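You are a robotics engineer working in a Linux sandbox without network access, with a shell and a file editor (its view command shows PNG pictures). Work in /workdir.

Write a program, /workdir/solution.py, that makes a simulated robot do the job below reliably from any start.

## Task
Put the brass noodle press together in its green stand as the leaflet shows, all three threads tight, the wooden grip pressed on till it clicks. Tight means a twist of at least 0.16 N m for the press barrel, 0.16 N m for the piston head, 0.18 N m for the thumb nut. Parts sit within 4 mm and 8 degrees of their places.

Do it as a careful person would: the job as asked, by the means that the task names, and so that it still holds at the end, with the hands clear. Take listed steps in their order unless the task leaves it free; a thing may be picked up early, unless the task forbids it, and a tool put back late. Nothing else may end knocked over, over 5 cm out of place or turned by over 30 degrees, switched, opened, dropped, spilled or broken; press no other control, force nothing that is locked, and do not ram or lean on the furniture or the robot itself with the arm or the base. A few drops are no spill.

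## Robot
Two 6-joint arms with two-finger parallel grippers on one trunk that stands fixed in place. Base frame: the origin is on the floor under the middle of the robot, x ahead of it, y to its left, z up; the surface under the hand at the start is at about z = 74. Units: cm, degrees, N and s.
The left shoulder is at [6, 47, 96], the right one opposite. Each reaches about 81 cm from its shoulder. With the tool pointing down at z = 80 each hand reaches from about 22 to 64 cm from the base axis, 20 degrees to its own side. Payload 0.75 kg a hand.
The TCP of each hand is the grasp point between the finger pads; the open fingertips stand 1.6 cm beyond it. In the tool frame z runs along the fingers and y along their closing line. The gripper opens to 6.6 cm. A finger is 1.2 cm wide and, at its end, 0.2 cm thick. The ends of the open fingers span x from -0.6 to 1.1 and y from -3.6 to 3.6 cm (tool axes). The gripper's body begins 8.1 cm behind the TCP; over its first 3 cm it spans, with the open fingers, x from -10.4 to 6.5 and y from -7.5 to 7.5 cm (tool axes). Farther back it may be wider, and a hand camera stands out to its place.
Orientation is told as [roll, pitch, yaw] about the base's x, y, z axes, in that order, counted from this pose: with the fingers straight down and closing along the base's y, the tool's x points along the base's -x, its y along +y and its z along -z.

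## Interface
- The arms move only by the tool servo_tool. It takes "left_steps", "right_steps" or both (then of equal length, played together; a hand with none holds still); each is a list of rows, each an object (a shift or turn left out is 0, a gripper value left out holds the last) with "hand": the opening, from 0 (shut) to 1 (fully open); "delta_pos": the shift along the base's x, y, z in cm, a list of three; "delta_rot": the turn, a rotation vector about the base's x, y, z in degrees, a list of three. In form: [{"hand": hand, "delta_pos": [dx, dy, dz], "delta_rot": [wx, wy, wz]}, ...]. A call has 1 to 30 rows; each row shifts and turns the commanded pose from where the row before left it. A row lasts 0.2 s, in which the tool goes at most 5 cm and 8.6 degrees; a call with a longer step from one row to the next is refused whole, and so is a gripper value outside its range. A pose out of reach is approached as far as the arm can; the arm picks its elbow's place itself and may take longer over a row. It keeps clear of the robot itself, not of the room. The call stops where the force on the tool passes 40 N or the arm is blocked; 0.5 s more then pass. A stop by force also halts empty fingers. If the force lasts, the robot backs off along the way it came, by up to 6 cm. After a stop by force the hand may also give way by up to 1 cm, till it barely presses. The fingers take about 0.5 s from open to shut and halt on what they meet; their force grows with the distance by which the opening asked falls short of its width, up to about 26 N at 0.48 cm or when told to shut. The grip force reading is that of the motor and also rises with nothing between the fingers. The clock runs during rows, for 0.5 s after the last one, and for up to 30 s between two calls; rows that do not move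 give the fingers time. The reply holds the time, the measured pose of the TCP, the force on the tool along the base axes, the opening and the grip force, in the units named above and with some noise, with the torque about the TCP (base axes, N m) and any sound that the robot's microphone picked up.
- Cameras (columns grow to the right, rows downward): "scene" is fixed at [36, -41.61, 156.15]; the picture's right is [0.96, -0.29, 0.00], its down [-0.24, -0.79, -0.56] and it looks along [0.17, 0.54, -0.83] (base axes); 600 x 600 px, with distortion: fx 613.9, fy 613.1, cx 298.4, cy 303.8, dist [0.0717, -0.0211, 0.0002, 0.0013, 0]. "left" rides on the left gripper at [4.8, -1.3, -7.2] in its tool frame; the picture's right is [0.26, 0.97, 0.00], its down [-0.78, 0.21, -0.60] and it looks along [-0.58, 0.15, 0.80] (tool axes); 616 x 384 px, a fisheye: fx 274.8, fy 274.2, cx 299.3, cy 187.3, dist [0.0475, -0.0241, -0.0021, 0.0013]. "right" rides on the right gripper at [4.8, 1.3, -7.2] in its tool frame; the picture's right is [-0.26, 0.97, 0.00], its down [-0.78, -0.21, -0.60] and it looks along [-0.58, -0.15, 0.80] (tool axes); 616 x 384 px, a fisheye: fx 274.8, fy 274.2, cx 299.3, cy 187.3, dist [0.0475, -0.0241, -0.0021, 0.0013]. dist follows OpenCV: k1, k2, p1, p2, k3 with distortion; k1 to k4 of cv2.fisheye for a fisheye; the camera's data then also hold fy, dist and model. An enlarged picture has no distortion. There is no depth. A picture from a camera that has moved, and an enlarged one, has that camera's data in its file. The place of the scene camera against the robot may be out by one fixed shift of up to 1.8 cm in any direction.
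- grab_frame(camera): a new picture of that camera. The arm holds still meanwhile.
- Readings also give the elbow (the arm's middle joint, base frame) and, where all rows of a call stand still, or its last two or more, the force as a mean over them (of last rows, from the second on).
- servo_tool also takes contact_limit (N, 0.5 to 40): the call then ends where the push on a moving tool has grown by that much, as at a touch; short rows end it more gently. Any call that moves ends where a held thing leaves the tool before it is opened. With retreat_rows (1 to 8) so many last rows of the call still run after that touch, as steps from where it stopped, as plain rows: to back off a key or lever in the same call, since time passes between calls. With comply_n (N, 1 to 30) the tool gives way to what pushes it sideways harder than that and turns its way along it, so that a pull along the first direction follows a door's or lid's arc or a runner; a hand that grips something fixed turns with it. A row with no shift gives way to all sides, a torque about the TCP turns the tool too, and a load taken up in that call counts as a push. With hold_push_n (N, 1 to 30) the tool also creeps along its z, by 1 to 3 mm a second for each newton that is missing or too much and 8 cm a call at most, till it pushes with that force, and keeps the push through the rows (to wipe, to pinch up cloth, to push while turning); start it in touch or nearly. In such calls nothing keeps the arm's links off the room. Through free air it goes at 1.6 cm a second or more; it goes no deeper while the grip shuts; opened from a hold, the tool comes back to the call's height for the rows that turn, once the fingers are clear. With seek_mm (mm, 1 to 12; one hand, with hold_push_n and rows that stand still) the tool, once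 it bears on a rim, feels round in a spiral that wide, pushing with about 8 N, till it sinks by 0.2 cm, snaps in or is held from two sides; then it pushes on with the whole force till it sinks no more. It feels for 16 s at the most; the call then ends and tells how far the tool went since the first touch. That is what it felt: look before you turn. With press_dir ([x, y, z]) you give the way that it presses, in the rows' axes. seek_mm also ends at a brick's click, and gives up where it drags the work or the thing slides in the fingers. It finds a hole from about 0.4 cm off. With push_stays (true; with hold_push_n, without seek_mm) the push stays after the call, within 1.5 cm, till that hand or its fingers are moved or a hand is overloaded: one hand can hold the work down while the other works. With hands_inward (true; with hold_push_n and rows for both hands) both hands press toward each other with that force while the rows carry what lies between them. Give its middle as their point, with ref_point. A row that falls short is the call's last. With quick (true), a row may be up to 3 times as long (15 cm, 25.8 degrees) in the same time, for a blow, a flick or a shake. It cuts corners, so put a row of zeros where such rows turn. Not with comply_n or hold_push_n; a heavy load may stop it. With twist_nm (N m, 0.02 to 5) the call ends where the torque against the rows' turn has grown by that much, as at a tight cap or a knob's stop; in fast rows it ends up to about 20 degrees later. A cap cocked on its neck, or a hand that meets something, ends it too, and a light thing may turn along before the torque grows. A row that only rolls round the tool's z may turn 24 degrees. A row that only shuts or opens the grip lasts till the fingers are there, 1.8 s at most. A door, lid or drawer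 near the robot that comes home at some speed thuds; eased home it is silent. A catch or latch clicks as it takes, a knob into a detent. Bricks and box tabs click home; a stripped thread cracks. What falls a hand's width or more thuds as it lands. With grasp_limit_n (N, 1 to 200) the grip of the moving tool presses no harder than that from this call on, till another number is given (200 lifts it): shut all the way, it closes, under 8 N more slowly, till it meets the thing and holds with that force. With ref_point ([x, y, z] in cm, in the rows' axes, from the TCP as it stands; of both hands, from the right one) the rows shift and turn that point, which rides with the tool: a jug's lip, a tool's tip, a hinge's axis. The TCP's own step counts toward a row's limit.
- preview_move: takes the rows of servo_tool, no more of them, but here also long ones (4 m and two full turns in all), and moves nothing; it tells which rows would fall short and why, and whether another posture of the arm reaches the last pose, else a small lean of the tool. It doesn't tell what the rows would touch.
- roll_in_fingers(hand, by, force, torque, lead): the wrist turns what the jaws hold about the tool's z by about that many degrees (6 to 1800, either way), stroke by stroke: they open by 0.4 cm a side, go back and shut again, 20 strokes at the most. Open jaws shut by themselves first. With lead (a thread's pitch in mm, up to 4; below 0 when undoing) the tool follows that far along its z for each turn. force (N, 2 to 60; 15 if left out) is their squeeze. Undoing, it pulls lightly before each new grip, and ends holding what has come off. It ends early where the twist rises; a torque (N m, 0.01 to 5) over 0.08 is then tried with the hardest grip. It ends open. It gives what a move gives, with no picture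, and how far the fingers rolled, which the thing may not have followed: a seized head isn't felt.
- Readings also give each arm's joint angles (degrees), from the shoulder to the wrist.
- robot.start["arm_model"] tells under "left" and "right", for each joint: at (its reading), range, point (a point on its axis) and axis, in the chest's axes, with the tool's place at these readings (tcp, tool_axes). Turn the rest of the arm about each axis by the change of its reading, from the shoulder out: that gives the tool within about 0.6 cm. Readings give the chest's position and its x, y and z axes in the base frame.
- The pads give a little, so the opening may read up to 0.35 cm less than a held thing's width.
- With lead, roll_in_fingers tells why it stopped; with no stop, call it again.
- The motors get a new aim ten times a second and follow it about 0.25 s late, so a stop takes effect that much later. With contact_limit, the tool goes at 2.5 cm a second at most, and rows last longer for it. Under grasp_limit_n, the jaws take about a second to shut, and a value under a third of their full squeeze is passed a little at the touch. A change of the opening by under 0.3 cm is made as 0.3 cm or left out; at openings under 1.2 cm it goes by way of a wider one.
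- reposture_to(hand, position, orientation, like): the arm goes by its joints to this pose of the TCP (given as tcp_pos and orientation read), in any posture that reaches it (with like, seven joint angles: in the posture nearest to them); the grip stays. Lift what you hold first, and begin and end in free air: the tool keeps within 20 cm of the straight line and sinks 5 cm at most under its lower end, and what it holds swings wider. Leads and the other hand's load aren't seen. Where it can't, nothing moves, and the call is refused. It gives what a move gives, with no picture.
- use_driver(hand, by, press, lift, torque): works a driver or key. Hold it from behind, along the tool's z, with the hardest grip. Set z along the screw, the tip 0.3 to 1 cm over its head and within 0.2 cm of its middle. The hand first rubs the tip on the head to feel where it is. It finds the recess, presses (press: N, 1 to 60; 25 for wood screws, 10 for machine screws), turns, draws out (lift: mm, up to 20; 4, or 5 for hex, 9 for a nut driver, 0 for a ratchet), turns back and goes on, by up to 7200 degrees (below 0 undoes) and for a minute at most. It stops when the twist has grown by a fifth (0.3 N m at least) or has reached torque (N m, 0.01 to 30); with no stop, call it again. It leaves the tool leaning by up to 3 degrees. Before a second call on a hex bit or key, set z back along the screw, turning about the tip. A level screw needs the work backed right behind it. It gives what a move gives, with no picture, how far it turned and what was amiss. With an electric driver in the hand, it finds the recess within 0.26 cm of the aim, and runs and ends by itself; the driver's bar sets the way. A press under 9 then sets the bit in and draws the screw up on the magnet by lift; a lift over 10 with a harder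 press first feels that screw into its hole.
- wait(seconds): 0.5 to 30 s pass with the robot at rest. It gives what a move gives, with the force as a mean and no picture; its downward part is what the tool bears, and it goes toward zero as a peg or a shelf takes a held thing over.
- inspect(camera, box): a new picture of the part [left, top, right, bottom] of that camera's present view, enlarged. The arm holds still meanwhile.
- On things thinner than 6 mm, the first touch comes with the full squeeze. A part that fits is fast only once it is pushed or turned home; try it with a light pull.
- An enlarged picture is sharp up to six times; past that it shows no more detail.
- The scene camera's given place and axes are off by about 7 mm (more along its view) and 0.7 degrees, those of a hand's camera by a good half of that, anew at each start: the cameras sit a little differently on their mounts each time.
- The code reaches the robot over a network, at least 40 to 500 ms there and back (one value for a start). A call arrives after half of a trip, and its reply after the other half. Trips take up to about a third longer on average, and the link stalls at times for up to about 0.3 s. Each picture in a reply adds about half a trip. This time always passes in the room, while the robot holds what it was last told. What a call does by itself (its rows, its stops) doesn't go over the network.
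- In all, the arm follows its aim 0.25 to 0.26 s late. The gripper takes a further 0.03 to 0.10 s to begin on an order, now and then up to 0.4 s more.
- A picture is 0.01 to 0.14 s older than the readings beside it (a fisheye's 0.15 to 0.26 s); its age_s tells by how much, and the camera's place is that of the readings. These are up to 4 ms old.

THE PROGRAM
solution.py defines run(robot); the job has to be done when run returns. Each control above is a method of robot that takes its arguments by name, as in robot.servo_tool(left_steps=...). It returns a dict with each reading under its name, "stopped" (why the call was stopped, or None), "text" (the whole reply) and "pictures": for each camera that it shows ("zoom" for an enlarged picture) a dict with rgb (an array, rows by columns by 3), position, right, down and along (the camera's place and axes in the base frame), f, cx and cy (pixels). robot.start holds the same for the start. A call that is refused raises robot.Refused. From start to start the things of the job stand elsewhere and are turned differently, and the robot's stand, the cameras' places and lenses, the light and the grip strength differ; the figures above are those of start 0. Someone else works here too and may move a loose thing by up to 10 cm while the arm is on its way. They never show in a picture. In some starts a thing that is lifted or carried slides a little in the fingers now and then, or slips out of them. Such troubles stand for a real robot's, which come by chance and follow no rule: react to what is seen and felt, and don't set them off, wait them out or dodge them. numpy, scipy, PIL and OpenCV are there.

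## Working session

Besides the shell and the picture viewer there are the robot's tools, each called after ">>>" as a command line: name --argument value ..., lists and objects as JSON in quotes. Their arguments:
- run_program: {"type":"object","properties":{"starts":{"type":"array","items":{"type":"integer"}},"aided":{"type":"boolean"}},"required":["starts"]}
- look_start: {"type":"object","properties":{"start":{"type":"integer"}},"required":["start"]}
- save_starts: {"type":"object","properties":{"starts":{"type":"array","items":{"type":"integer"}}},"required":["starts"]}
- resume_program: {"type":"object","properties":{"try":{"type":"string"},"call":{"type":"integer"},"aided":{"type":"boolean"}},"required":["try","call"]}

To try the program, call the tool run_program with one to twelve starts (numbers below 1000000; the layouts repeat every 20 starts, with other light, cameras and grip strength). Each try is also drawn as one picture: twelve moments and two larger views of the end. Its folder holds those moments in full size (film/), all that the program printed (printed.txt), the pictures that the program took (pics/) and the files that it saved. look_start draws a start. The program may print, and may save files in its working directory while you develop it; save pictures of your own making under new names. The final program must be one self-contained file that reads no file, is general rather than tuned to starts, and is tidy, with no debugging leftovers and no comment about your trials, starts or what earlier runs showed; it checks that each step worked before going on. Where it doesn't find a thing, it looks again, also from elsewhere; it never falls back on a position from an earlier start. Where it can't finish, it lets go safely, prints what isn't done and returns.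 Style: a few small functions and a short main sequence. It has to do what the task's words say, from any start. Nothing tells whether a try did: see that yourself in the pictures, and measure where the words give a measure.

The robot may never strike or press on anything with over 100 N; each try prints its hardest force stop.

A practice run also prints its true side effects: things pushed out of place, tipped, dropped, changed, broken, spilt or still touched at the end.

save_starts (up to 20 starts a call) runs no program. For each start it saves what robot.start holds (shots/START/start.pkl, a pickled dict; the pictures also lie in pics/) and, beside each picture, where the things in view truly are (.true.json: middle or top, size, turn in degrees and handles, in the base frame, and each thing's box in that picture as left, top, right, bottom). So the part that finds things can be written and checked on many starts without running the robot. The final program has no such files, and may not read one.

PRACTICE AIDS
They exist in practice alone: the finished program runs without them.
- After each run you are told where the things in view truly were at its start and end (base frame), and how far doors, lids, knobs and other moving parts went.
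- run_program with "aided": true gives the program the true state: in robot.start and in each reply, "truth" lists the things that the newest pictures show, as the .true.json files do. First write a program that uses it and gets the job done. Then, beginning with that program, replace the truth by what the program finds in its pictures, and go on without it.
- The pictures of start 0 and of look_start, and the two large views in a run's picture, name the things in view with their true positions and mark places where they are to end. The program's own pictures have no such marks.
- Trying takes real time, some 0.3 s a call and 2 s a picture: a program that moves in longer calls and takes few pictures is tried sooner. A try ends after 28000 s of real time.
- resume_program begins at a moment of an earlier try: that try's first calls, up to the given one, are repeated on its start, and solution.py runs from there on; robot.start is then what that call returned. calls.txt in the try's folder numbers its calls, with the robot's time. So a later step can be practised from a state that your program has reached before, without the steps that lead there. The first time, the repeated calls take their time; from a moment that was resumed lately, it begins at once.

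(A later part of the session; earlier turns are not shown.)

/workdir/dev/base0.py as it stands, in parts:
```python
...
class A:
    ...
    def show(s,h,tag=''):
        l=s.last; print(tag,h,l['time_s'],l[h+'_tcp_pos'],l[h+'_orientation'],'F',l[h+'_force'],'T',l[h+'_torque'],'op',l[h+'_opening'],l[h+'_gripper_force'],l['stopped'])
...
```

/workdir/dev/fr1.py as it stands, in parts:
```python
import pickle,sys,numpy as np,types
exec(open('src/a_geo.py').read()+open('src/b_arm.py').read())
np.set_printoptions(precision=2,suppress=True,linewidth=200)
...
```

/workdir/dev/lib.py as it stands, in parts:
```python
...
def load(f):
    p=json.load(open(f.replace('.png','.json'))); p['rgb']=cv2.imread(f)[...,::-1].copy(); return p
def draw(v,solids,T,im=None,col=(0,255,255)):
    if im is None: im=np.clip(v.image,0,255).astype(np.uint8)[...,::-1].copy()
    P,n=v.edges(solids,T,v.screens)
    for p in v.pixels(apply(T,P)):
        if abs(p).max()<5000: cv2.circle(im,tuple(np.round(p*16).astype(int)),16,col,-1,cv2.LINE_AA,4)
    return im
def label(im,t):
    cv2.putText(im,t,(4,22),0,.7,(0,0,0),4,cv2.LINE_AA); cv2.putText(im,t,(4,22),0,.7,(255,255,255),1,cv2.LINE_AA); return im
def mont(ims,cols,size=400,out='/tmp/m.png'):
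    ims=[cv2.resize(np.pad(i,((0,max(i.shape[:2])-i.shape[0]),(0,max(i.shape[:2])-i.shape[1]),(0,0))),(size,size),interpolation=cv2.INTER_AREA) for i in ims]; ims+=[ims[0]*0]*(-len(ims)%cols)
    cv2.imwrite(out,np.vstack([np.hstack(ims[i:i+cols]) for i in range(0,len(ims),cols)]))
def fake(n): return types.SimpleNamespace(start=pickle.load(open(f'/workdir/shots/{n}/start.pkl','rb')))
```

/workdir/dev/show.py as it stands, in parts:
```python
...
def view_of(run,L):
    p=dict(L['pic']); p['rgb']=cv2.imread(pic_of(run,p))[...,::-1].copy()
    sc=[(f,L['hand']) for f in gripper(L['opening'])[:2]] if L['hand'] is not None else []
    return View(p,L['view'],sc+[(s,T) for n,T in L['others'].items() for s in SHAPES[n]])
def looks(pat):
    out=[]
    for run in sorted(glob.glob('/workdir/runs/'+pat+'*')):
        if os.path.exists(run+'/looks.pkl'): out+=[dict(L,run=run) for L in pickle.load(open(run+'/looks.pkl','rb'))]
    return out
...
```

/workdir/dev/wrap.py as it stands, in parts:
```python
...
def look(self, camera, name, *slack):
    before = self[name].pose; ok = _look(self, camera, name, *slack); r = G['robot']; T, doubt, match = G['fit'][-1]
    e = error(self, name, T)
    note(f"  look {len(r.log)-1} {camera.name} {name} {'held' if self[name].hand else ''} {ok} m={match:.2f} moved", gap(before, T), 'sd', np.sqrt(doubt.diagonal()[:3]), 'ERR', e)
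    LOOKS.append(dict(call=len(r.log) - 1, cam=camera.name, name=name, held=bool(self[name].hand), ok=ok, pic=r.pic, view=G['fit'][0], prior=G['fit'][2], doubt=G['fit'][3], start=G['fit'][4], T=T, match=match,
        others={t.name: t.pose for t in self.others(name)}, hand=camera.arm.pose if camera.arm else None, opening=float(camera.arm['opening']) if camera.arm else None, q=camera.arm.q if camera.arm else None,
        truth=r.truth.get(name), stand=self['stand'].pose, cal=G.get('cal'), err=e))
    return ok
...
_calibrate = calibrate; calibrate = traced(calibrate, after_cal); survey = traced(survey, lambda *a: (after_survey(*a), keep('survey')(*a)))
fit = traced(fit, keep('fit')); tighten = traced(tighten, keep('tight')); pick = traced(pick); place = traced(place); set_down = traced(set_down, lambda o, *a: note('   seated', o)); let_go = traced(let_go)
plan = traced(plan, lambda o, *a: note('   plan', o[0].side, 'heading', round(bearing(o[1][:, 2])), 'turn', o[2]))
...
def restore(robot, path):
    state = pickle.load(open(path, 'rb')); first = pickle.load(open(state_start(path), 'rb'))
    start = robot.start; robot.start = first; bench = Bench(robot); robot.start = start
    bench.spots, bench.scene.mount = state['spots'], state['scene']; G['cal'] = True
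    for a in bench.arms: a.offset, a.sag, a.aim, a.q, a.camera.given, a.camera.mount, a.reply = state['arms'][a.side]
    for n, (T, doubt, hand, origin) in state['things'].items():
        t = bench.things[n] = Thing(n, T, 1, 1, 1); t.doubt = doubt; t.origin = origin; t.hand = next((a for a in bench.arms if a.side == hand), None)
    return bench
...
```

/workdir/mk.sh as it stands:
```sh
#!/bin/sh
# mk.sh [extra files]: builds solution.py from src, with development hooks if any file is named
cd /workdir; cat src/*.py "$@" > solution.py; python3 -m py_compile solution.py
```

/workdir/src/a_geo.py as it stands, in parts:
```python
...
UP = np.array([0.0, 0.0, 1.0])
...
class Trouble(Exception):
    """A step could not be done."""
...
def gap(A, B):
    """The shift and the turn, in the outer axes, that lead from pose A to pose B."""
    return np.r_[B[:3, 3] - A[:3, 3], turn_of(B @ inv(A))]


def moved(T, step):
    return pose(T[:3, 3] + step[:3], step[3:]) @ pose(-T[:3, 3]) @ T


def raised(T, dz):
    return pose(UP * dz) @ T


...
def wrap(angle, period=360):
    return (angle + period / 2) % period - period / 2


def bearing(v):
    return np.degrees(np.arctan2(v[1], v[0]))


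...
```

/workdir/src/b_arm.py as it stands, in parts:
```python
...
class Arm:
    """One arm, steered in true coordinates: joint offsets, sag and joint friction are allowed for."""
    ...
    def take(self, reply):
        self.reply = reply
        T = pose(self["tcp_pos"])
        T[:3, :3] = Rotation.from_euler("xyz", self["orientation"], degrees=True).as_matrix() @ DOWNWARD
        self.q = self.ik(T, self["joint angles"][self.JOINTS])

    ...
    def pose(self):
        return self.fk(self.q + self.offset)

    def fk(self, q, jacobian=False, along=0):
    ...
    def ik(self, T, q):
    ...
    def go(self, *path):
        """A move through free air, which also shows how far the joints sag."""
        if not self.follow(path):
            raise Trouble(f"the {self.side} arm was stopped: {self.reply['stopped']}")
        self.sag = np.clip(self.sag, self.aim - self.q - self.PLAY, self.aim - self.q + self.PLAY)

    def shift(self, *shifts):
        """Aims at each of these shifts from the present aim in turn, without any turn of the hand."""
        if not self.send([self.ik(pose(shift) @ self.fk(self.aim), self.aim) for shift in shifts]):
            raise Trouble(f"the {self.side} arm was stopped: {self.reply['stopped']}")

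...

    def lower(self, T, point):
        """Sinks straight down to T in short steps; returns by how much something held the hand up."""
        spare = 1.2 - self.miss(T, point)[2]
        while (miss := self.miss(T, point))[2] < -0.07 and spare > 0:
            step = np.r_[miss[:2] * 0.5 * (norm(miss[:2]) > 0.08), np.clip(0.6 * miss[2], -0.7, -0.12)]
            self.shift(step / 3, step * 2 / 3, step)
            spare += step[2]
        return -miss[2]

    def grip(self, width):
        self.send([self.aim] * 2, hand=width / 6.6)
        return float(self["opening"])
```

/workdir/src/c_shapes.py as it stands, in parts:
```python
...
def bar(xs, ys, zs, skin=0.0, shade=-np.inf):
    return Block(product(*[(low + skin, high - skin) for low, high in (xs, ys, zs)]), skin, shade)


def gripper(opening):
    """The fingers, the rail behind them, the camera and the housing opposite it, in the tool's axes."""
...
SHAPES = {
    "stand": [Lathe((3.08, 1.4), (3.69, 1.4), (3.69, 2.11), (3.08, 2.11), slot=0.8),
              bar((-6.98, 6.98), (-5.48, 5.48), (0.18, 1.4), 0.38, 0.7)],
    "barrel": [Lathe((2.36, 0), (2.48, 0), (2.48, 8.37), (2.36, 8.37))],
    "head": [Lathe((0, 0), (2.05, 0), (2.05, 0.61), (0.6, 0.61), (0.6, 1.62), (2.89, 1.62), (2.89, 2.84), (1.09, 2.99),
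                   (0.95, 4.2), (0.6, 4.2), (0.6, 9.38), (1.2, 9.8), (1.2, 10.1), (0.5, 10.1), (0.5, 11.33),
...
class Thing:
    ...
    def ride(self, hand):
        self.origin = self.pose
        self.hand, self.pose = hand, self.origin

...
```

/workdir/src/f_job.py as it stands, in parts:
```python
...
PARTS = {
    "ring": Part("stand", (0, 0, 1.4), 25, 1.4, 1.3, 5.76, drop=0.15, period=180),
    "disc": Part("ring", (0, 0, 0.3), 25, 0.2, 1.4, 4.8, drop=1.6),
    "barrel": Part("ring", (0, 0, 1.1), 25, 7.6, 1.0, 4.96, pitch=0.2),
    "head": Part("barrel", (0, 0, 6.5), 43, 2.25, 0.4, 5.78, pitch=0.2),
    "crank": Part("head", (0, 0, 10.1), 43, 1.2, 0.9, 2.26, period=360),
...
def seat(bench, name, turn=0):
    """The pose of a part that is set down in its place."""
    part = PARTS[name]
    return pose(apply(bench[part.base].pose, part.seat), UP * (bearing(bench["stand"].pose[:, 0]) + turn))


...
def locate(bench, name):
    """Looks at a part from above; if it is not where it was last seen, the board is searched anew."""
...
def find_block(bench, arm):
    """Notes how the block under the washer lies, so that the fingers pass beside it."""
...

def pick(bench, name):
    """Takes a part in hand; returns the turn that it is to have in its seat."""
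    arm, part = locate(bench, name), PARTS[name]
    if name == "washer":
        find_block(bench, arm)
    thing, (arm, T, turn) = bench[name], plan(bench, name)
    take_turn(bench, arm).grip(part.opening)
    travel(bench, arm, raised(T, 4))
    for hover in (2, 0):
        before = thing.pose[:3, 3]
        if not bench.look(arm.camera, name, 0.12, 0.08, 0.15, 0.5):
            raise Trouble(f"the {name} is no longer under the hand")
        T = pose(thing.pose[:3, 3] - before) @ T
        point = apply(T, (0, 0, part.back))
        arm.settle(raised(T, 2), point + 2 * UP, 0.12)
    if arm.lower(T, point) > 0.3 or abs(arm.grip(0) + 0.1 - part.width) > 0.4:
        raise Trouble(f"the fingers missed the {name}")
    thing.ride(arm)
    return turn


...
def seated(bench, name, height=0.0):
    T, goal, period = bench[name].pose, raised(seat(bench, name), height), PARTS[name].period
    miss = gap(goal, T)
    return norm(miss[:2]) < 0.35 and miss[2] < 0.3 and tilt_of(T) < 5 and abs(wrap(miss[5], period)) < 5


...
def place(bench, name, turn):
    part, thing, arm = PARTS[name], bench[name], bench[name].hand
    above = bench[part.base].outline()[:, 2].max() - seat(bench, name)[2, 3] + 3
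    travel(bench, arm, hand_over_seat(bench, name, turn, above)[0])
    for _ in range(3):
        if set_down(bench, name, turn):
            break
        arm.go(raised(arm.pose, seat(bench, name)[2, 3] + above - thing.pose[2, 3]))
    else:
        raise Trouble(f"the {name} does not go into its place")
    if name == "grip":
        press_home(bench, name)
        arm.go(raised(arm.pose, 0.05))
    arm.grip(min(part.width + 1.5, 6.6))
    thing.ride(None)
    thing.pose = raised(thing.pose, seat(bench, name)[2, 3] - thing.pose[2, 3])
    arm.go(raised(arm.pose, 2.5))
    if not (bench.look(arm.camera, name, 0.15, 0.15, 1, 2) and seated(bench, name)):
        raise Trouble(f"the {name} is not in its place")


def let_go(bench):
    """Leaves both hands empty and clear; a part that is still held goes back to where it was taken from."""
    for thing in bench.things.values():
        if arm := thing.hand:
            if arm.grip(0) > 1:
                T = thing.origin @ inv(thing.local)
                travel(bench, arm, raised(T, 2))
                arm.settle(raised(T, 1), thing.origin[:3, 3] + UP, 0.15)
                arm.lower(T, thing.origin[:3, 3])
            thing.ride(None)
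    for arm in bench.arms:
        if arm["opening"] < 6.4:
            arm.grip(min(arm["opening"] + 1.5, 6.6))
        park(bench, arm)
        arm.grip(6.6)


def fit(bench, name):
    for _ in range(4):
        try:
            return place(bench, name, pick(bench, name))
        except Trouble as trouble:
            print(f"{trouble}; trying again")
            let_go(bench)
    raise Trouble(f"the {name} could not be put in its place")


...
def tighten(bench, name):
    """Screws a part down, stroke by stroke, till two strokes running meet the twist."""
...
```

View /workdir/start0/pics/000_scene.png

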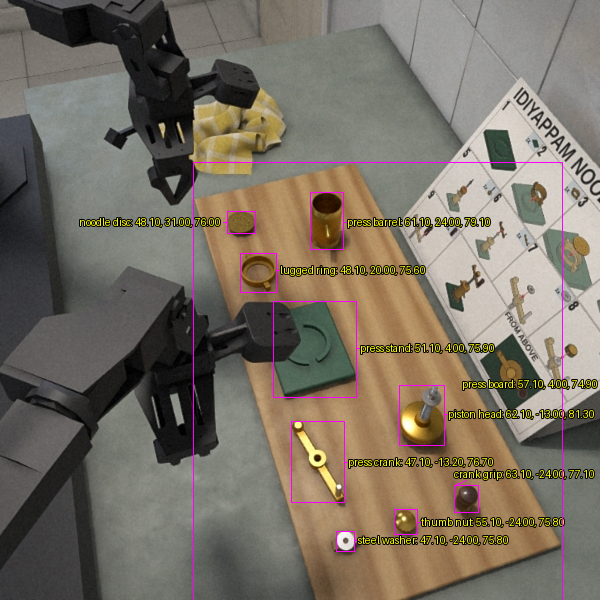

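```bash
cd /workdir; cat > dev/jl.py <<'E'
exec(open('/workdir/dev/lib.py').read())
run=glob.glob('/workdir/runs/'+sys.argv[1]+'*')[0]; side=sys.argv[2]; a,b=int(sys.argv[3]),int(sys.argv[4])
L=pickle.load(open(run+'/log.pkl','rb'))
r=fake(int(run.split('_start')[1])); arm=Arm(r,side); C=arm.fk(arm.q); aim=arm.q
for i,(n,k,o) in enumerate(L):
    if n!='servo_tool': continue
    rows=k.get(side+'_steps')
    if not rows: continue
    for row in rows:
        C=moved(C,np.r_[row['delta_pos'],row['delta_rot']]); aim=arm.ik(C,aim)
    arm.take(o)
    if o['stopped']: C=arm.fk(arm.q); aim=arm.q
    if a<=i<=b: print(i,len(rows),'q',arm.q,'aim-q',aim-arm.q,'gap',gap(arm.fk(arm.q),C),'F',arm['force'],o['stopped'] or '')
E
python3 dev/jl.py 031 left 118 139; python3 dev/jl.py 031 left 160 184;  python3 dev/jl.py 031 left 78 99
```

```text
118 21 q [ 41.5   47.81  65.62   9.32  44.5  -17.45] aim-q [ 0.05  0.8  -1.65 -1.5   0.35  1.01] gap [ 0.59 -0.13  0.06  0.47 -0.94  0.25] F [ 2.5 -1.8  3.4] 
121 1 q [ 40.81  49.08  65.16   7.75  45.43 -17.29] aim-q [-0.02  0.54 -2.3  -1.69  0.71  1.62] gap [ 0.9  -0.22  0.67  0.12 -1.3   0.78] F [-11.   10.6   1.9] 
122 10 q [ 40.62  50.28  62.43   7.49  46.42 -16.96] aim-q [ 0.06  0.37 -0.82 -1.4  -0.03  1.19] gap [ 0.43  0.    0.07  0.41 -0.85  0.51] F [ 1.2 -1.1  3. ] 
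123 10 q [ 40.84  49.73  64.72   7.55  44.65 -16.87] aim-q [-0.02  0.39 -0.78 -1.34 -0.08  1.  ] gap [ 0.47  0.06  0.02  0.41 -0.85  0.41] F [ 1.2 -1.5  3.1] 
126 3 q [ 40.84  50.16  64.85   7.59  44.19 -16.94] aim-q [-0.03  0.47 -0.81 -1.3  -0.22  0.97] gap [ 0.5   0.03 -0.03  0.33 -0.91  0.41] F [-0.7 -0.6  3.3] 
127 3 q [ 40.8   50.44  64.85   7.73  43.74 -17.1 ] aim-q [-0.03  0.54 -0.88 -1.4  -0.03  1.05] gap [ 0.47  0.07 -0.09  0.49 -0.79  0.41] F [-2.2  0.9  4.1] 
128 3 q [ 40.8   50.42  64.92   7.78  43.58 -17.15] aim-q [-0.02  0.71 -0.93 -1.43 -0.05  1.07] gap [ 0.46  0.08 -0.23  0.57 -0.73  0.41] F [-4.9  2.9  5.8] 
129 3 q [ 40.79  50.43  64.92   7.84  43.38 -17.39] aim-q [-0.01  0.86 -0.92 -1.47 -0.02  1.28] gap [ 0.41  0.12 -0.41  0.67 -0.54  0.57] F [-4.1  2.2  6. ] 
130 3 q [ 40.79  50.45  65.03   7.85  42.94 -17.42] aim-q [-0.03  0.89 -0.78 -1.43  0.13  1.23] gap [ 0.32  0.21 -0.54  0.85 -0.28  0.54] F [-2.5  0.2  7.9] 
131 3 q [ 40.76  50.43  65.19   7.98  42.51 -17.74] aim-q [-0.03  0.87 -0.53 -1.51  0.19  1.46] gap [ 0.21  0.32 -0.68  1.04 -0.03  0.7 ] F [ 3.6 -5.2  7.4] 
132 3 q [ 40.77  50.34  65.48   7.95  41.98 -17.63] aim-q [-0.05  0.85 -0.28 -1.41  0.29  1.27] gap [ 0.08  0.42 -0.82  1.22  0.23  0.57] F [ 5.3 -4.8  8.6] 
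133 3 q [ 40.77  50.17  65.9    8.04  41.43 -17.82] aim-q [-0.05  0.86 -0.07 -1.44  0.37  1.37] gap [-0.03  0.52 -0.97  1.41  0.48  0.63] F [ 6.9 -6.9  8.6] 
134 3 q [ 40.76  49.98  66.39   8.14  40.83 -18.03] aim-q [-0.05  0.91  0.06 -1.48  0.49  1.48] gap [-0.13  0.6  -1.12  1.6   0.73  0.69] F [ 8.5 -7.9  7.8] 
135 3 q [ 40.76  49.82  66.83   8.18  40.24 -18.08] aim-q [-0.06  0.96  0.21 -1.46  0.62  1.45] gap [-0.24  0.69 -1.27  1.78  0.98  0.65] F [ 7.8 -8.2  9.1] 
136 3 q [ 40.73  49.43  67.74   8.46  39.34 -18.55] aim-q [-0.02  1.22 -0.12 -1.68  1.07  1.85] gap [-0.28  0.71 -1.42  2.05  1.29  0.82] F [ 10.3 -10.6   8. ] 
138 2 q [ 40.35  49.38  67.78   9.2   39.7  -18.38] aim-q [ 0.36  1.28 -0.17 -2.42  0.7   1.67] gap [-0.35  0.47 -1.42  2.38  0.53 -0.03] F [ 2.5 -2.9  8. ] 
139 2 q [ 40.41  47.84  65.84   8.49  43.44 -17.52] aim-q [ 0.3  -1.7  -0.81 -1.48 -0.16  1.41] gap [ 0.66 -0.52  2.33 -1.04 -2.44  0.43] F [-0.5  0.5 -5.8] 
160 10 q [42.24 44.08 62.17  1.67 52.44 -4.19] aim-q [ 0.09  0.38 -1.31 -1.25  0.18  0.65] gap [ 0.53 -0.14  0.4   0.21 -1.2   0.17] F [ 1.5 -1.6  2.2] 
163 10 q [42.42 44.67 60.74  1.57 53.29 -3.96] aim-q [-0.03  0.09 -0.76 -1.18 -0.07  0.48] gap [ 0.51  0.03  0.39  0.21 -1.2   0.17] F [ 1.3 -1.6  1.1] 
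164 10 q [42.2  43.94 62.19  1.73 52.56 -4.37] aim-q [-0.01  0.43 -1.33 -1.25  0.16  0.65] gap [ 0.61 -0.08  0.36  0.21 -1.2   0.27] F [ 0.8 -2.4  1.4] 
165 10 q [42.37 44.54 61.28  1.65 52.88 -4.15] aim-q [-0.15  0.16 -0.99 -1.18  0.07  0.47] gap [ 0.63  0.09  0.43  0.21 -1.2   0.27] F [ 0.8 -2.3  1.6] 
166 10 q [42.12 44.23 61.49  1.74 53.18 -4.43] aim-q [-0.05  0.22 -0.86 -1.2  -0.31  0.57] gap [ 0.61 -0.02  0.35  0.07 -1.34  0.27] F [-1.2  0.5  1.9] 
167 10 q [42.17 44.56 61.14  1.73 53.   -4.38] aim-q [ 0.01  0.13 -0.8  -1.25 -0.08  0.66] gap [ 0.5  -0.    0.38  0.21 -1.2   0.27] F [ 1.1 -2.9  3.1] 
168 10 q [42.28 44.14 61.85  1.65 52.71 -4.15] aim-q [-0.04  0.26 -1.02 -1.19  0.01  0.48] gap [ 0.57 -0.01  0.36  0.21 -1.2   0.17] F [ 0.3 -1.5  1.5] 
169 10 q [42.31 44.28 61.79  1.67 52.72 -4.22] aim-q [-0.12  0.25 -1.18 -1.19  0.08  0.51] gap [ 0.66  0.01  0.46  0.14 -1.27  0.27] F [-0.6  0.3  1.2] 
170 3 q [42.18 44.76 61.98  1.76 51.96 -4.42] aim-q [-0.02  0.32 -1.   -1.25 -0.07  0.64] gap [ 0.57 -0.02  0.29  0.21 -1.2   0.27] F [ 0.8 -2.7  1.3] 
171 3 q [42.15 45.18 62.18  1.79 51.34 -4.47] aim-q [ 0.    0.19 -0.91 -1.27 -0.03  0.69] gap [ 0.53 -0.02  0.37  0.21 -1.2   0.27] F [ 0.2 -0.3  2.4] 
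172 3 q [42.15 45.18 62.3   1.82 50.92 -4.49] aim-q [ 0.03  0.22 -0.84 -1.32  0.17  0.75] gap [ 0.44  0.03  0.27  0.43 -0.99  0.27] F [ 4.3 -4.5  2.6] 
173 3 q [42.14 45.16 62.53  1.79 50.3  -4.59] aim-q [ 0.08  0.11 -0.61 -1.3   0.44  0.88] gap [ 0.27  0.11  0.2   0.65 -0.64  0.34] F [ 9.5 -8.7  3.2] 
174 3 q [42.16 44.81 63.31  1.7  49.48 -4.52] aim-q [ 0.1   0.18 -0.61 -1.23  0.78  0.86] gap [ 0.15  0.16  0.08  0.87 -0.29  0.3 ] F [ 11.2 -10.7   3. ] 
175 3 q [42.15 44.71 63.55  1.72 49.24 -4.54] aim-q [ 0.15 -0.01 -0.05 -1.27  0.51  0.93] gap [ 0.01  0.22 -0.03  0.94 -0.22  0.3 ] F [ 11.1 -10.8   3.4] 
176 3 q [42.15 44.36 64.27  1.63 48.56 -4.49] aim-q [ 0.21  0.06 -0.   -1.2   0.7   0.94] gap [-0.12  0.23 -0.16  1.09  0.05  0.27] F [ 11.6 -11.    3.5] 
177 3 q [42.15 43.84 65.27  1.72 47.78 -4.66] aim-q [ 0.28  0.33 -0.28 -1.33  1.01  1.19] gap [-0.16  0.2  -0.31  1.31  0.26  0.37] F [ 12.9 -10.3   2.7] 
178 3 q [42.19 43.69 65.56  1.58 47.53 -4.53] aim-q [ 0.29  0.35 -0.06 -1.21  0.88  1.13] gap [-0.24  0.21 -0.46  1.31  0.4   0.33] F [ 12.1 -10.    6.1] 
179 3 q [42.16 43.35 66.24  1.69 46.89 -4.72] aim-q [ 0.38  0.6  -0.28 -1.35  1.14  1.4 ] gap [-0.3   0.19 -0.62  1.53  0.6   0.43] F [ 13.7 -11.3   5. ] 
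180 3 q [42.21 43.24 66.48  1.55 46.66 -4.59] aim-q [ 0.4   0.66 -0.1  -1.23  1.    1.33] gap [-0.37  0.19 -0.78  1.54  0.74  0.39] F [10.8 -9.4  6.2] 
181 3 q [42.19 43.1  66.75  1.62 46.43 -4.74] aim-q [ 0.47  0.77  0.03 -1.34  0.86  1.56] gap [-0.44  0.18 -0.96  1.61  0.81  0.5 ] F [ 12.1 -10.6   6. ] 
183 2 q [42.23 43.4  67.5   1.7  47.09 -4.52] aim-q [ 0.43  0.46 -0.72 -1.41  0.21  1.34] gap [ 0.08 -0.21 -0.08  0.58 -0.57  0.3 ] F [ 2.5 -1.7  3.2] 
184 2 q [42.22 41.82 65.46  1.8  50.71 -4.89] aim-q [ 0.34 -1.06 -1.55 -1.56  0.07  1.23] gap [ 0.66 -0.53  2.1  -0.95 -2.54  0.36] F [-0.6  0.2 -5.6] 
80 10 q [ 37.34  53.75  56.85  20.27  54.65 -49.43] aim-q [ 0.23 -0.43  0.58 -1.19 -1.67  0.93] gap [ 0.37 -0.05  0.15  0.12 -1.56  0.74] F [ 0.4 -1.6  2.8] 
81 10 q [ 37.2   53.45  58.07  20.51  53.8  -49.86] aim-q [ 0.15 -0.42  0.27 -1.21 -1.34  0.88] gap [ 0.44 -0.02  0.3   0.12 -1.56  0.64] F [ 0.4 -1.5  3.3] 
82 10 q [ 37.07  53.67  57.34  20.35  54.4  -49.55] aim-q [ 0.23 -0.68  0.77 -1.1  -1.66  0.63] gap [ 0.33 -0.05  0.32  0.05 -1.68  0.47] F [ 3.9 -3.1  1.9] 
83 10 q [ 37.18  53.28  57.6   20.36  54.41 -49.61] aim-q [ 0.22 -0.49  0.85 -1.1  -1.84  0.73] gap [ 0.31 -0.01  0.08  0.12 -1.56  0.64] F [ 2.3 -3.6  2.5] 
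84 3 q [ 37.19  53.92  57.88  20.59  53.54 -50.  ] aim-q [ 0.21 -0.48  0.7  -1.13 -1.71  0.79] gap [ 0.34 -0.02  0.14  0.12 -1.56  0.64] F [ 1.1 -2.9  2.5] 
85 3 q [ 37.18  54.24  58.46  20.89  52.61 -50.36] aim-q [ 0.22 -0.25  0.2  -1.27 -1.37  0.88] gap [ 0.4  -0.06  0.14  0.22 -1.54  0.54] F [-0.7  0.9  2.9] 
86 3 q [ 37.19  54.3   58.61  21.1   52.24 -50.64] aim-q [ 0.22 -0.09  0.07 -1.41 -1.22  1.06] gap [ 0.39 -0.02  0.03  0.39 -1.4   0.6 ] F [-0.9  0.3  6.2] 
87 3 q [ 37.18  54.32  58.58  21.09  52.26 -50.64] aim-q [ 0.22  0.04  0.12 -1.36 -1.4   0.98] gap [ 0.38 -0.02 -0.12  0.39 -1.4   0.6 ] F [-5.6  3.5  6.9] 
88 3 q [ 37.18  54.33  58.59  21.12  52.09 -50.67] aim-q [ 0.22  0.19  0.11 -1.34 -1.39  0.94] gap [ 0.34  0.   -0.27  0.47 -1.29  0.56] F [ 0.  -0.9  5.6] 
89 3 q [ 37.18  54.39  58.53  21.11  52.1  -50.66] aim-q [ 0.22  0.29  0.19 -1.29 -1.55  0.86] gap [ 0.33  0.01 -0.4   0.47 -1.29  0.56] F [-5.3  3.7  8.4] 
90 3 q [ 37.18  54.36  58.66  21.21  51.76 -50.85] aim-q [ 0.23  0.46  0.07 -1.34 -1.35  0.99] gap [ 0.28  0.04 -0.54  0.62 -1.06  0.59] F [-5.   4.7  8. ] 
91 3 q [ 37.14  54.44  58.52  21.33  51.79 -51.04] aim-q [ 0.24  0.39  0.47 -1.38 -1.64  1.03] gap [ 0.21  0.11 -0.68  0.71 -1.04  0.69] F [ 2.8 -2.1  8.8] 
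92 3 q [ 37.11  54.32  58.81  21.54  51.47 -51.34] aim-q [ 0.25  0.47  0.54 -1.48 -1.62  1.17] gap [ 0.16  0.17 -0.82  0.89 -0.9   0.75] F [ 3.3 -1.6 11.1] 
93 3 q [ 37.1   54.19  59.15  21.72  51.07 -51.54] aim-q [ 0.25  0.57  0.58 -1.57 -1.55  1.19] gap [ 0.1   0.24 -0.95  1.06 -0.77  0.71] F [ 4.5 -3.7  9.8] 
94 3 q [ 37.11  54.11  59.34  21.77  50.83 -51.59] aim-q [ 0.22  0.6   0.78 -1.51 -1.62  1.07] gap [ 0.04  0.31 -1.09  1.14 -0.66  0.67] F [ 2.6 -1.8 11.8] 
95 3 q [ 37.11  54.05  59.52  21.86  50.62 -51.78] aim-q [ 0.2   0.61  1.02 -1.48 -1.74  1.07] gap [-0.02  0.38 -1.23  1.21 -0.54  0.73] F [ 3.2 -3.  13. ] 
96 3 q [ 37.1   53.8   60.13  22.12  49.94 -52.06] aim-q [ 0.19  0.8   0.82 -1.63 -1.39  1.17] gap [-0.07  0.44 -1.36  1.46 -0.3   0.65] F [ 4.3 -3.9 11.6] 
98 2 q [ 36.78  53.77  60.42  22.31  48.98 -52.01] aim-q [ 0.5   0.83  0.53 -1.82 -0.43  1.12] gap [-0.46  0.27 -1.32  1.86  0.19 -0.11] F [ 8.6 -6.2  8.7] 
99 2 q [ 36.83  51.63  61.16  21.8   51.01 -51.14] aim-q [ 0.46 -1.59 -0.16 -1.5  -1.34  1.35] gap [ 0.66 -0.51  1.79 -0.68 -2.78  0.65] F [ 8.3 -7.2 -3.7] 
```

```bash
cd /workdir; cat > dev/t6.py <<'E'
exec(open('/workdir/dev/show.py').read())
ims=[]
H=lambda z:[bar((2.3,4.9),(-0.4,0.4),(z-0.4,z+0.4),0.39),bar((-4.9,-2.3),(-0.4,0.4),(z-0.4,z+0.4),0.39)]
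for L in looks('031'):
    if L['call'] in (74,79,97,137,155,182):
        v=view_of(L['run'],L); v.screens=[]
        im=draw(v,gripper(L['opening'])[:2],L['hand'],col=(0,0,255))
        if L['name']=='barrel':
            T=L['T']@pose(turn=UP*(-126-bearing(L['T'][:,0])))
            for z,c in ((5,(0,255,0)),(6,(255,255,0))): draw(v,H(z),T,im,c)
        ims.append(label(im,str(L['call'])))
    if L['held']: print(L['call'],L['name'],(inv(L['hand'])@L['T']@pose(UP*PARTS[L['name']].height))[:3,3])
mont(ims,3,600)
E
python3 dev/t6.py
```

```text
73 ring [-0.44 -0.01  1.27]
78 ring [-0.44 -0.01  1.27]
97 ring [-0.44 -0.01  1.27]
119 disc [-0.24  0.02  1.39]
124 disc [-0.24  0.02  1.39]
137 disc [-0.24  0.01  1.38]
155 barrel [-0.14  0.02  0.97]
161 barrel [-0.14  0.02  0.96]
182 barrel [-0.01 -0.01  0.86]
203 barrel [-0.12  0.01  1.01]
208 barrel [-0.13  0.02  1.03]
223 barrel [-0.09 -0.01  0.89]
225 barrel [-0.06 -0.02  0.86]
232 barrel [-0.05 -0.01  0.86]
246 barrel [ 0.03 -0.06  0.79]
248 barrel [-0.07 -0.02  0.87]
258 barrel [-0.11 -0.01  0.89]
269 barrel [-0.05 -0.05  0.83]
```

View /tmp/m.png

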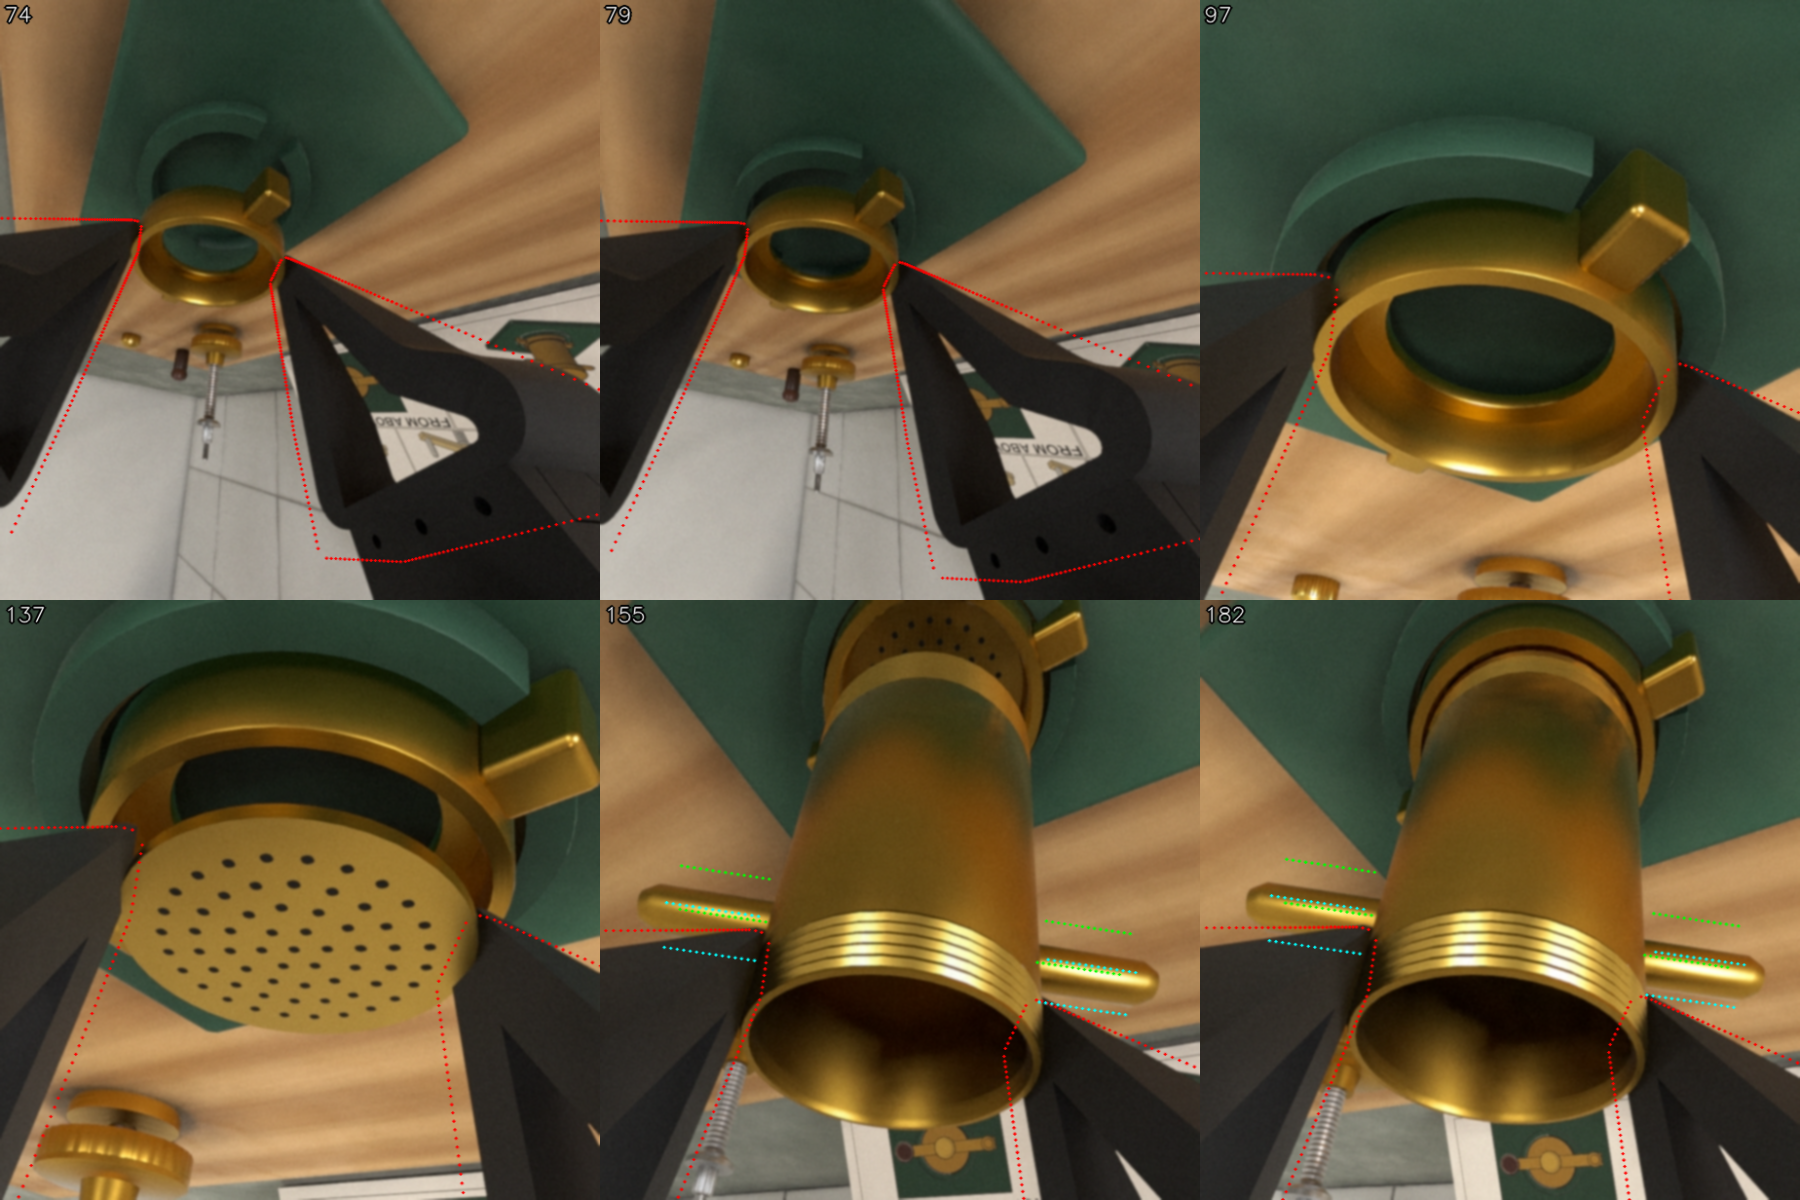

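```bash
cd /workdir; python3 - <<'E'
import re
p='src/b_arm.py'; s=open(p).read()
old=s[s.index("    def lower(self"):s.index("    def grip(self")]
new='''    def lower(self, T, point):
        """Sinks straight down to T in short steps, or till something holds the hand up; returns what is left."""
        lost, miss = 0.0, self.miss(T, point)
        while miss[2] < -0.07 and lost < 0.5:
            steer = 0.5 * (norm(miss[:2]) > 0.08 and lost < 0.15)
            step = np.r_[miss[:2] * steer, np.clip(0.6 * miss[2], -0.7, -0.15)]
            self.shift(step / 3, step * 2 / 3, step)
            wanted, miss = miss[2] - step[2], self.miss(T, point)
            lost = max(lost + wanted - miss[2], 0)
        if lost > 0.3:
            self.shift(UP * lost)
        return -miss[2]

'''
s=s.replace(old,new); open(p,'w').write(s)
p='src/f_job.py'; s=open(p).read()
s=s.replace('5.76, drop=0.15','5.76, drop=0.3').replace('4.8, drop=1.6','4.8, drop=1.7')
old=s[s.index("    arm.grip(min(part.width + 1.5, 6.6))\n    thing.ride(None)"):s.index("def let_go")]
new='''    thing.ride(None)
    thing.pose = seat(bench, name, turn)
    arm.grip(min(part.width + 1.5, 6.6))
    arm.go(raised(arm.pose, 2.5))
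    if not (bench.look(arm.camera, name, 0.15, 0.15, 1, 2) and seated(bench, name)):
        raise Trouble(f"the {name} is not in its place")


'''
s=s.replace(old,new)
s=s.replace('''def pick(bench, name):
    """Takes a part in hand; returns the turn that it is to have in its seat."""
    arm, part = locate(bench, name), PARTS[name]
    if name == "washer":
        find_block(bench, arm)
    thing, (arm, T, turn) = bench[name], plan(bench, name)
''','''def pick(bench, name):
    """Takes a part in hand; returns the turn that it is to have in its seat."""
    part, thing, (arm, T, turn) = PARTS[name], bench[name], plan(bench, name)
''')
s=s.replace('''            return place(bench, name, pick(bench, name))
''','''            arm = locate(bench, name)
            if name == "washer":
                find_block(bench, arm)
            if not seated(bench, name):
                place(bench, name, pick(bench, name))
            return
''')
s=s.replace("for hover in (2, 0):","for _ in range(2):")
open(p,'w').write(s)
E
cat > dev/y2.py <<'E'

def experiment(robot):
    bench = restore(robot, STATE); left = list(PARTS)[list(PARTS).index(FIRST):]
    try:
        for name in left:
            if not (name == FIRST and SKIP): fit(bench, name)
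            if PARTS[name].pitch: tighten(bench, name)
            if name == LAST: break
        let_go(bench)
    except Trouble as trouble: print(trouble)
E
cat > res.sh <<'E'
#!/bin/sh
# res.sh statefile first last skipfit
cd /workdir; echo "STATE,FIRST,LAST,SKIP='/workdir/$1','$2','$3',${4:-0}" > /tmp/cfg.py; ./mk.sh dev/wrap.py /tmp/cfg.py dev/y2.py
E
chmod +x res.sh; sed -i 's/^fit = traced(fit/locate = traced(locate); fit = traced(fit/' dev/wrap.py; ls runs/031_start11/*.pkl; ./res.sh runs/031_start11/state_140_fit_disc.pkl barrel grip; sed -n 138,143p runs/031_start11/calls.txt | cut -c1-200
```

```text
runs/031_start11/log.pkl
runs/031_start11/looks.pkl
runs/031_start11/state_100_fit_ring.pkl
runs/031_start11/state_140_fit_disc.pkl
runs/031_start11/state_296_survey_.pkl
runs/031_start11/state_313_survey_.pkl
runs/031_start11/state_330_survey_.pkl
runs/031_start11/state_347_survey_.pkl
runs/031_start11/state_42_survey_.pkl
runs/031_start11/state_53_survey_.pkl
138 223.6 s servo_tool
139 224.6 s servo_tool
140 224.7 s inspect
141 228.6 s servo_tool
142 228.7 s inspect
143 231.4 s servo_tool
```

>>> resume_program --try "031_start11" --call 140 --aided true

```text
start 11: the program ran to its end; ended at 457 s after 98 calls; force stops 0; side effects: none; picture: runs/032_start11/film.png
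truly, at the start (base frame, cm): lugged ring middle [48.1, 20.0, 75.6], turned -80.0 degrees; noodle disc middle [48.1, 31.0, 76.0], turned -90.0 degrees; press crank middle [47.1, -13.2, 76.7], turned -78.0 degrees; steel washer middle [47.1, -24.0, 75.8], turned -90.0 degrees; press barrel middle [61.1, 24.0, 79.1], turned -105.0 degrees; piston head middle [62.1, -13.0, 81.3], turned -90.0 degrees; thumb nut middle [55.1, -24.0, 75.8], turned -90.0 degrees; crank grip middle [63.1, -24.0, 77.1], turned -90.0 degrees; press stand middle [51.1, 4.0, 75.9], turned -90.0 degrees; press board middle [57.1, 4.0, 74.9], turned -90.0 degrees
truly, at the end (base frame, cm): lugged ring middle [51.1, 4.0, 77.0], turned -88.0 degrees; noodle disc middle [51.1, 4.1, 76.7], turned -51.0 degrees; press crank middle [47.1, -13.2, 76.7], turned -78.0 degrees; steel washer middle [47.1, -24.0, 75.8], turned -90.0 degrees; press barrel middle [51.1, 4.0, 81.0], turned -176.0 degrees; piston head middle [62.1, -13.0, 81.3], turned -90.0 degrees; thumb nut middle [55.1, -24.0, 75.8], turned -90.0 degrees; crank grip middle [63.1, -24.0, 77.1], turned -90.0 degrees; press stand middle [51.2, 4.0, 75.9], turned -90.0 degrees; press board middle [57.1, 4.0, 74.9], turned -90.0 degrees; noodle press leaflet middle [84.6, 5.4, 87.3], turned -90.0 degrees
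the barrel is not tight
calls 99 real 229
```

```bash
cd /workdir; cat runs/032_start11/notes.txt
```

```text
fit ['', 'barrel'] call 0 t=224.7
locate ['', 'barrel'] call 0 t=224.7
  look 2 left barrel  True m=0.46 moved [0.09 0.1  0.21 0.14 0.72 0.  ] sd [0.01 0.01 0.02] ERR [ 0.07 -0.    0.02  0.    0.28  0.  ]
pick ['', 'barrel'] call 2 t=None
plan ['', 'barrel'] call 2 t=None
   plan left heading -23 turn 70
    grip left calls 3-3 6.6 -> 6.6
  look 5 left barrel  True m=0.40 moved [ 0.02  0.03 -0.3  -0.08  0.3   0.  ] sd [0.01 0.01 0.01] ERR [ 0.11  0.03 -0.28  0.    0.56  0.  ]
    settle left calls 6-7 miss [-0.01  0.03 -0.05] rot [ 0.16 -0.2   0.17]
  look 8 left barrel  True m=0.44 moved [-0.05  0.03  0.36  0.03 -0.12 -0.  ] sd [0.01 0.01 0.01] ERR [0.05 0.05 0.08 0.   0.44 0.  ]
    settle left calls 9-9 miss [-0.05 -0.   -0.12] rot [ 0.21 -0.11  0.06]
    lower left calls 10-13 miss [ 0.05 -0.06  0.06] F [-2.7  0.3  3.1]
    grip left calls 14-14 0 -> 4.92
place ['', 'barrel', 70] call 14 t=246.7
set_down ['', 'barrel', 70] call 15 t=251.3
  look 16 left barrel held True m=0.50 moved [ 0.1  -0.09  0.02 -1.04 -0.25  0.05] sd [0.01 0.01 0.01] ERR [0.   0.05 0.25 0.   1.05 1.  ]
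  look 17 left ring  True m=0.56 moved [-0.21 -0.01  0.05 -0.14 -0.05  0.64] sd [0.01 0.01 0.03] ERR [-0.01  0.04  0.07  0.43  0.08  0.  ]
    settle left calls 18-23 miss [-0.02  0.07  0.15] rot [-0.44 -0.41  0.01]
  look 24 left barrel held True m=0.51 moved [-0.01  0.1  -0.07  0.07  0.05  0.  ] sd [0.01 0.01 0.01] ERR [-0.    0.08  0.09  0.    0.12  0.  ]
  look 25 left ring  True m=0.74 moved [-0.    0.    0.   -0.14 -0.12  0.02] sd [0.01 0.01 0.02] ERR [-0.02  0.04  0.07  0.46  0.12  0.  ]
    settle left calls 26-25 miss [-0.01 -0.03  0.23] rot [-0.51 -0.47  0.01]
    lower left calls 26-32 miss [-0.19  0.2  -0.13] F [-0.2 -0.8  0.1]
  look 33 left barrel held True m=0.47 moved [-0.06  0.19 -0.04  0.52  0.64 -0.03] sd [0.01 0.01 0.01] ERR [0.03 0.02 0.16 0.   0.37 0.  ]
   seated True
    grip left calls 34-34 6.46 -> 6.43
  look 36 left barrel  True m=0.44 moved [ 0.05 -0.03  0.18  0.76  0.75 -0.  ] sd [0.01 0.01 0.01] ERR [-0.03 -0.    0.25  0.    0.5   0.  ]
tighten ['', 'barrel'] call 36 t=None
plan_strokes ['', 'barrel'] call 36 t=None
   strokes left 30 [ 11.47 -98.53]
    grip left calls 37-37 6.6 -> 6.43
  look 39 left barrel  True m=0.50 moved [ 0.08 -0.09 -0.51 -0.78 -0.03  0.01] sd [0.01 0.01 0.01] ERR [ 0.04 -0.04 -0.25  0.    0.61  0.  ]
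    swing 40 True to -104 [0.42 0.16 0.5 ] T [ 0.03 -0.03  0.14] F [-18.5  12.5   0.2]
    swing 41 True to 10 [0.34 0.22 0.99] T [-0.09  0.08 -0.15] F [-13.1  16.7  -0.2]
    swing 42 True to -9 [-0.11  0.13  0.46] T [0.09 0.02 0.14] F [ 11.3 -15.   -1.9]
    swing 43 True to 11 [0.09 0.07 0.42] T [-0.06  0.03 -0.13] F [-12.2  17.7   1.2]
    swing 44 True to -9 [-0.27  0.19  0.24] T [0.09 0.03 0.09] F [ 11.4 -13.4  -3.2]
    swing 45 True to 11 [0.01 0.12 0.14] T [-0.04  0.08 -0.12] F [-13.7  16.5  -0.3]
    lower left calls 46-47 miss [-0.06  0.13 -1.68] F [-7.8 10.2  0.1]
    grip left calls 48-48 0 -> 4.92
    swing 49 True to -100 [-0.22  0.54 -1.73] T [-0.03 -0.2   0.24] F [-15.5   9.4   8.7]
    grip left calls 50-50 6.6 -> 6.6
    swing 51 True to 11 [-0.03 -0.03  0.22] T [-0.05  0.03 -0.07] F [-12.4  16.2   0.6]
    grip left calls 52-52 0 -> 4.94
    swing 53 True to -102 [-0.07  0.2   0.03] T [-0.07 -0.27  0.17] F [-17.4  10.   -0.7]
    grip left calls 54-54 6.6 -> 6.6
    swing 55 True to 11 [ 0.02  0.07 -0.  ] T [-0.08  0.06 -0.13] F [-12.5  16.2   0.8]
    grip left calls 56-56 0 -> 4.94
    swing 57 True to -102 [-0.03  0.23 -0.17] T [-0.07 -0.3   0.18] F [-17.2   9.7   0.4]
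    grip left calls 58-58 6.6 -> 6.55
    swing 59 True to 12 [ 0.14 -0.07 -0.01] T [-0.05  0.02 -0.13] F [-13.1  15.7   1.6]
    grip left calls 60-60 0 -> 4.94
    swing 61 True to -101 [-0.07  0.22 -0.17] T [-0.03 -0.19  0.17] F [-18.   10.8  -0.8]
    grip left calls 62-62 6.6 -> 6.55
    swing 63 True to 11 [-0.1   0.02  0.02] T [-0.06  0.05 -0.12] F [-13.3  16.8   1.1]
    grip left calls 64-64 0 -> 4.94
    swing 65 True to -102 [-0.01  0.23 -0.18] T [ 0.08 -0.07  0.15] F [-1.7 -0.5  1.6]
    grip left calls 66-66 6.6 -> 6.55
    swing 67 True to 11 [-0.03  0.   -0.04] T [-0.06  0.07 -0.12] F [-12.3  16.5   1.5]
    grip left calls 68-68 0 -> 4.94
    swing 69 True to -102 [-0.01  0.21 -0.22] T [-0.09 -0.31  0.14] F [-17.4   9.7  -0.2]
    grip left calls 70-70 6.6 -> 6.55
    swing 71 True to 12 [-0.06 -0.01 -0.13] T [-0.02  0.05 -0.1 ] F [-11.8  15.3   0.7]
    grip left calls 72-72 0 -> 4.94
    swing 73 True to -102 [-0.06  0.17 -0.27] T [-0.1  -0.27  0.18] F [-17.2   9.8   0.8]
    grip left calls 74-74 6.6 -> 6.58
    swing 75 True to 11 [ 0.1  -0.04  0.09] T [-0.06  0.04 -0.12] F [-12.4  16.1   0.8]
    grip left calls 76-76 0 -> 4.92
    swing 77 True to -102 [-0.11  0.21 -0.14] T [-0.07 -0.31  0.22] F [-16.8  10.1  -0.6]
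    grip left calls 78-78 6.6 -> 6.6
    swing 79 True to 12 [-0.13  0.02 -0.12] T [-0.01  0.   -0.12] F [-12.3  16.5   1.2]
    grip left calls 80-80 0 -> 4.92
    swing 81 True to -102 [-0.08  0.23 -0.35] T [-0.07 -0.32  0.18] F [-15.8   8.7   0.4]
    grip left calls 82-82 6.6 -> 6.6
    swing 83 True to 11 [-0.03 -0.05 -0.05] T [-0.04  0.06 -0.12] F [-12.4  16.    0.6]
    grip left calls 84-84 0 -> 4.9
    swing 85 True to -102 [-0.07  0.2  -0.22] T [-0.03 -0.35  0.21] F [-15.2   9.6   0.2]
    grip left calls 86-86 6.6 -> 6.6
    swing 87 True to 12 [ 0.11  0.01 -0.08] T [-0.06  0.04 -0.12] F [-12.1  16.8   0.4]
    grip left calls 88-88 0 -> 4.87
   >> 89 servo_tool stopped in row 5 (left hand): the torque grew by the amount asked; the commanded pose is now the measured one
    swing 89 False to -7 [ 0.67  0.35 -0.25] T [-0.19 -0.08 -0.13] F [-8.9 10.5 -1.9]
    grip left calls 90-90 6.6 -> 6.58
    swing 91 True to 13 [ 0.24 -0.03  0.33] T [-0.04  0.02 -0.09] F [-12.7  16.5   0.6]
    swing 92 True to -8 [-0.1   0.24  0.21] T [0.11 0.05 0.14] F [ 11.5 -16.3  -3.5]
    swing 93 True to 12 [-0.16 -0.07  0.02] T [-0.07  0.08 -0.14] F [-13.5  16.6   1.1]
    grip left calls 94-94 0 -> 4.92
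   >> 95 servo_tool stopped in row 3 (left hand): the torque grew by the amount asked; the commanded pose is now the measured one
    swing 95 False to 8 [ 0.44  0.43 -0.18] T [-0.11  0.04 -0.1 ] F [-9.9 13.1 -0.7]
    grip left calls 96-96 6.6 -> 6.6
  look 98 left barrel  True m=0.48 moved [ 0.01  0.02  0.68 -0.18  0.01  0.  ] sd [0.01 0.01 0.01] ERR [ 0.05 -0.01  0.42  0.    0.77  0.  ]
tighten TROUBLE the barrel is not tight call 98
```

```bash
cd /workdir; cat > dev/show1.py <<'E'
exec(open('/workdir/dev/show.py').read().split("if __name__")[0])
ims=[]; want=[int(a) for a in sys.argv[4:]]
for L in looks(sys.argv[1]):
    if L['call'] in want:
        v=view_of(L['run'],L); ims.append(label(draw(v,SHAPES[L['name']],L['T']),f"{L['call']} {L['name']} {L['match']:.2f}"))
print(ims[0].shape)
mont(ims,int(sys.argv[2]),int(sys.argv[3]))
E
python3 dev/show1.py 032 3 640 5 8 24 36 39 98
```

```text
(616, 616, 3)
```

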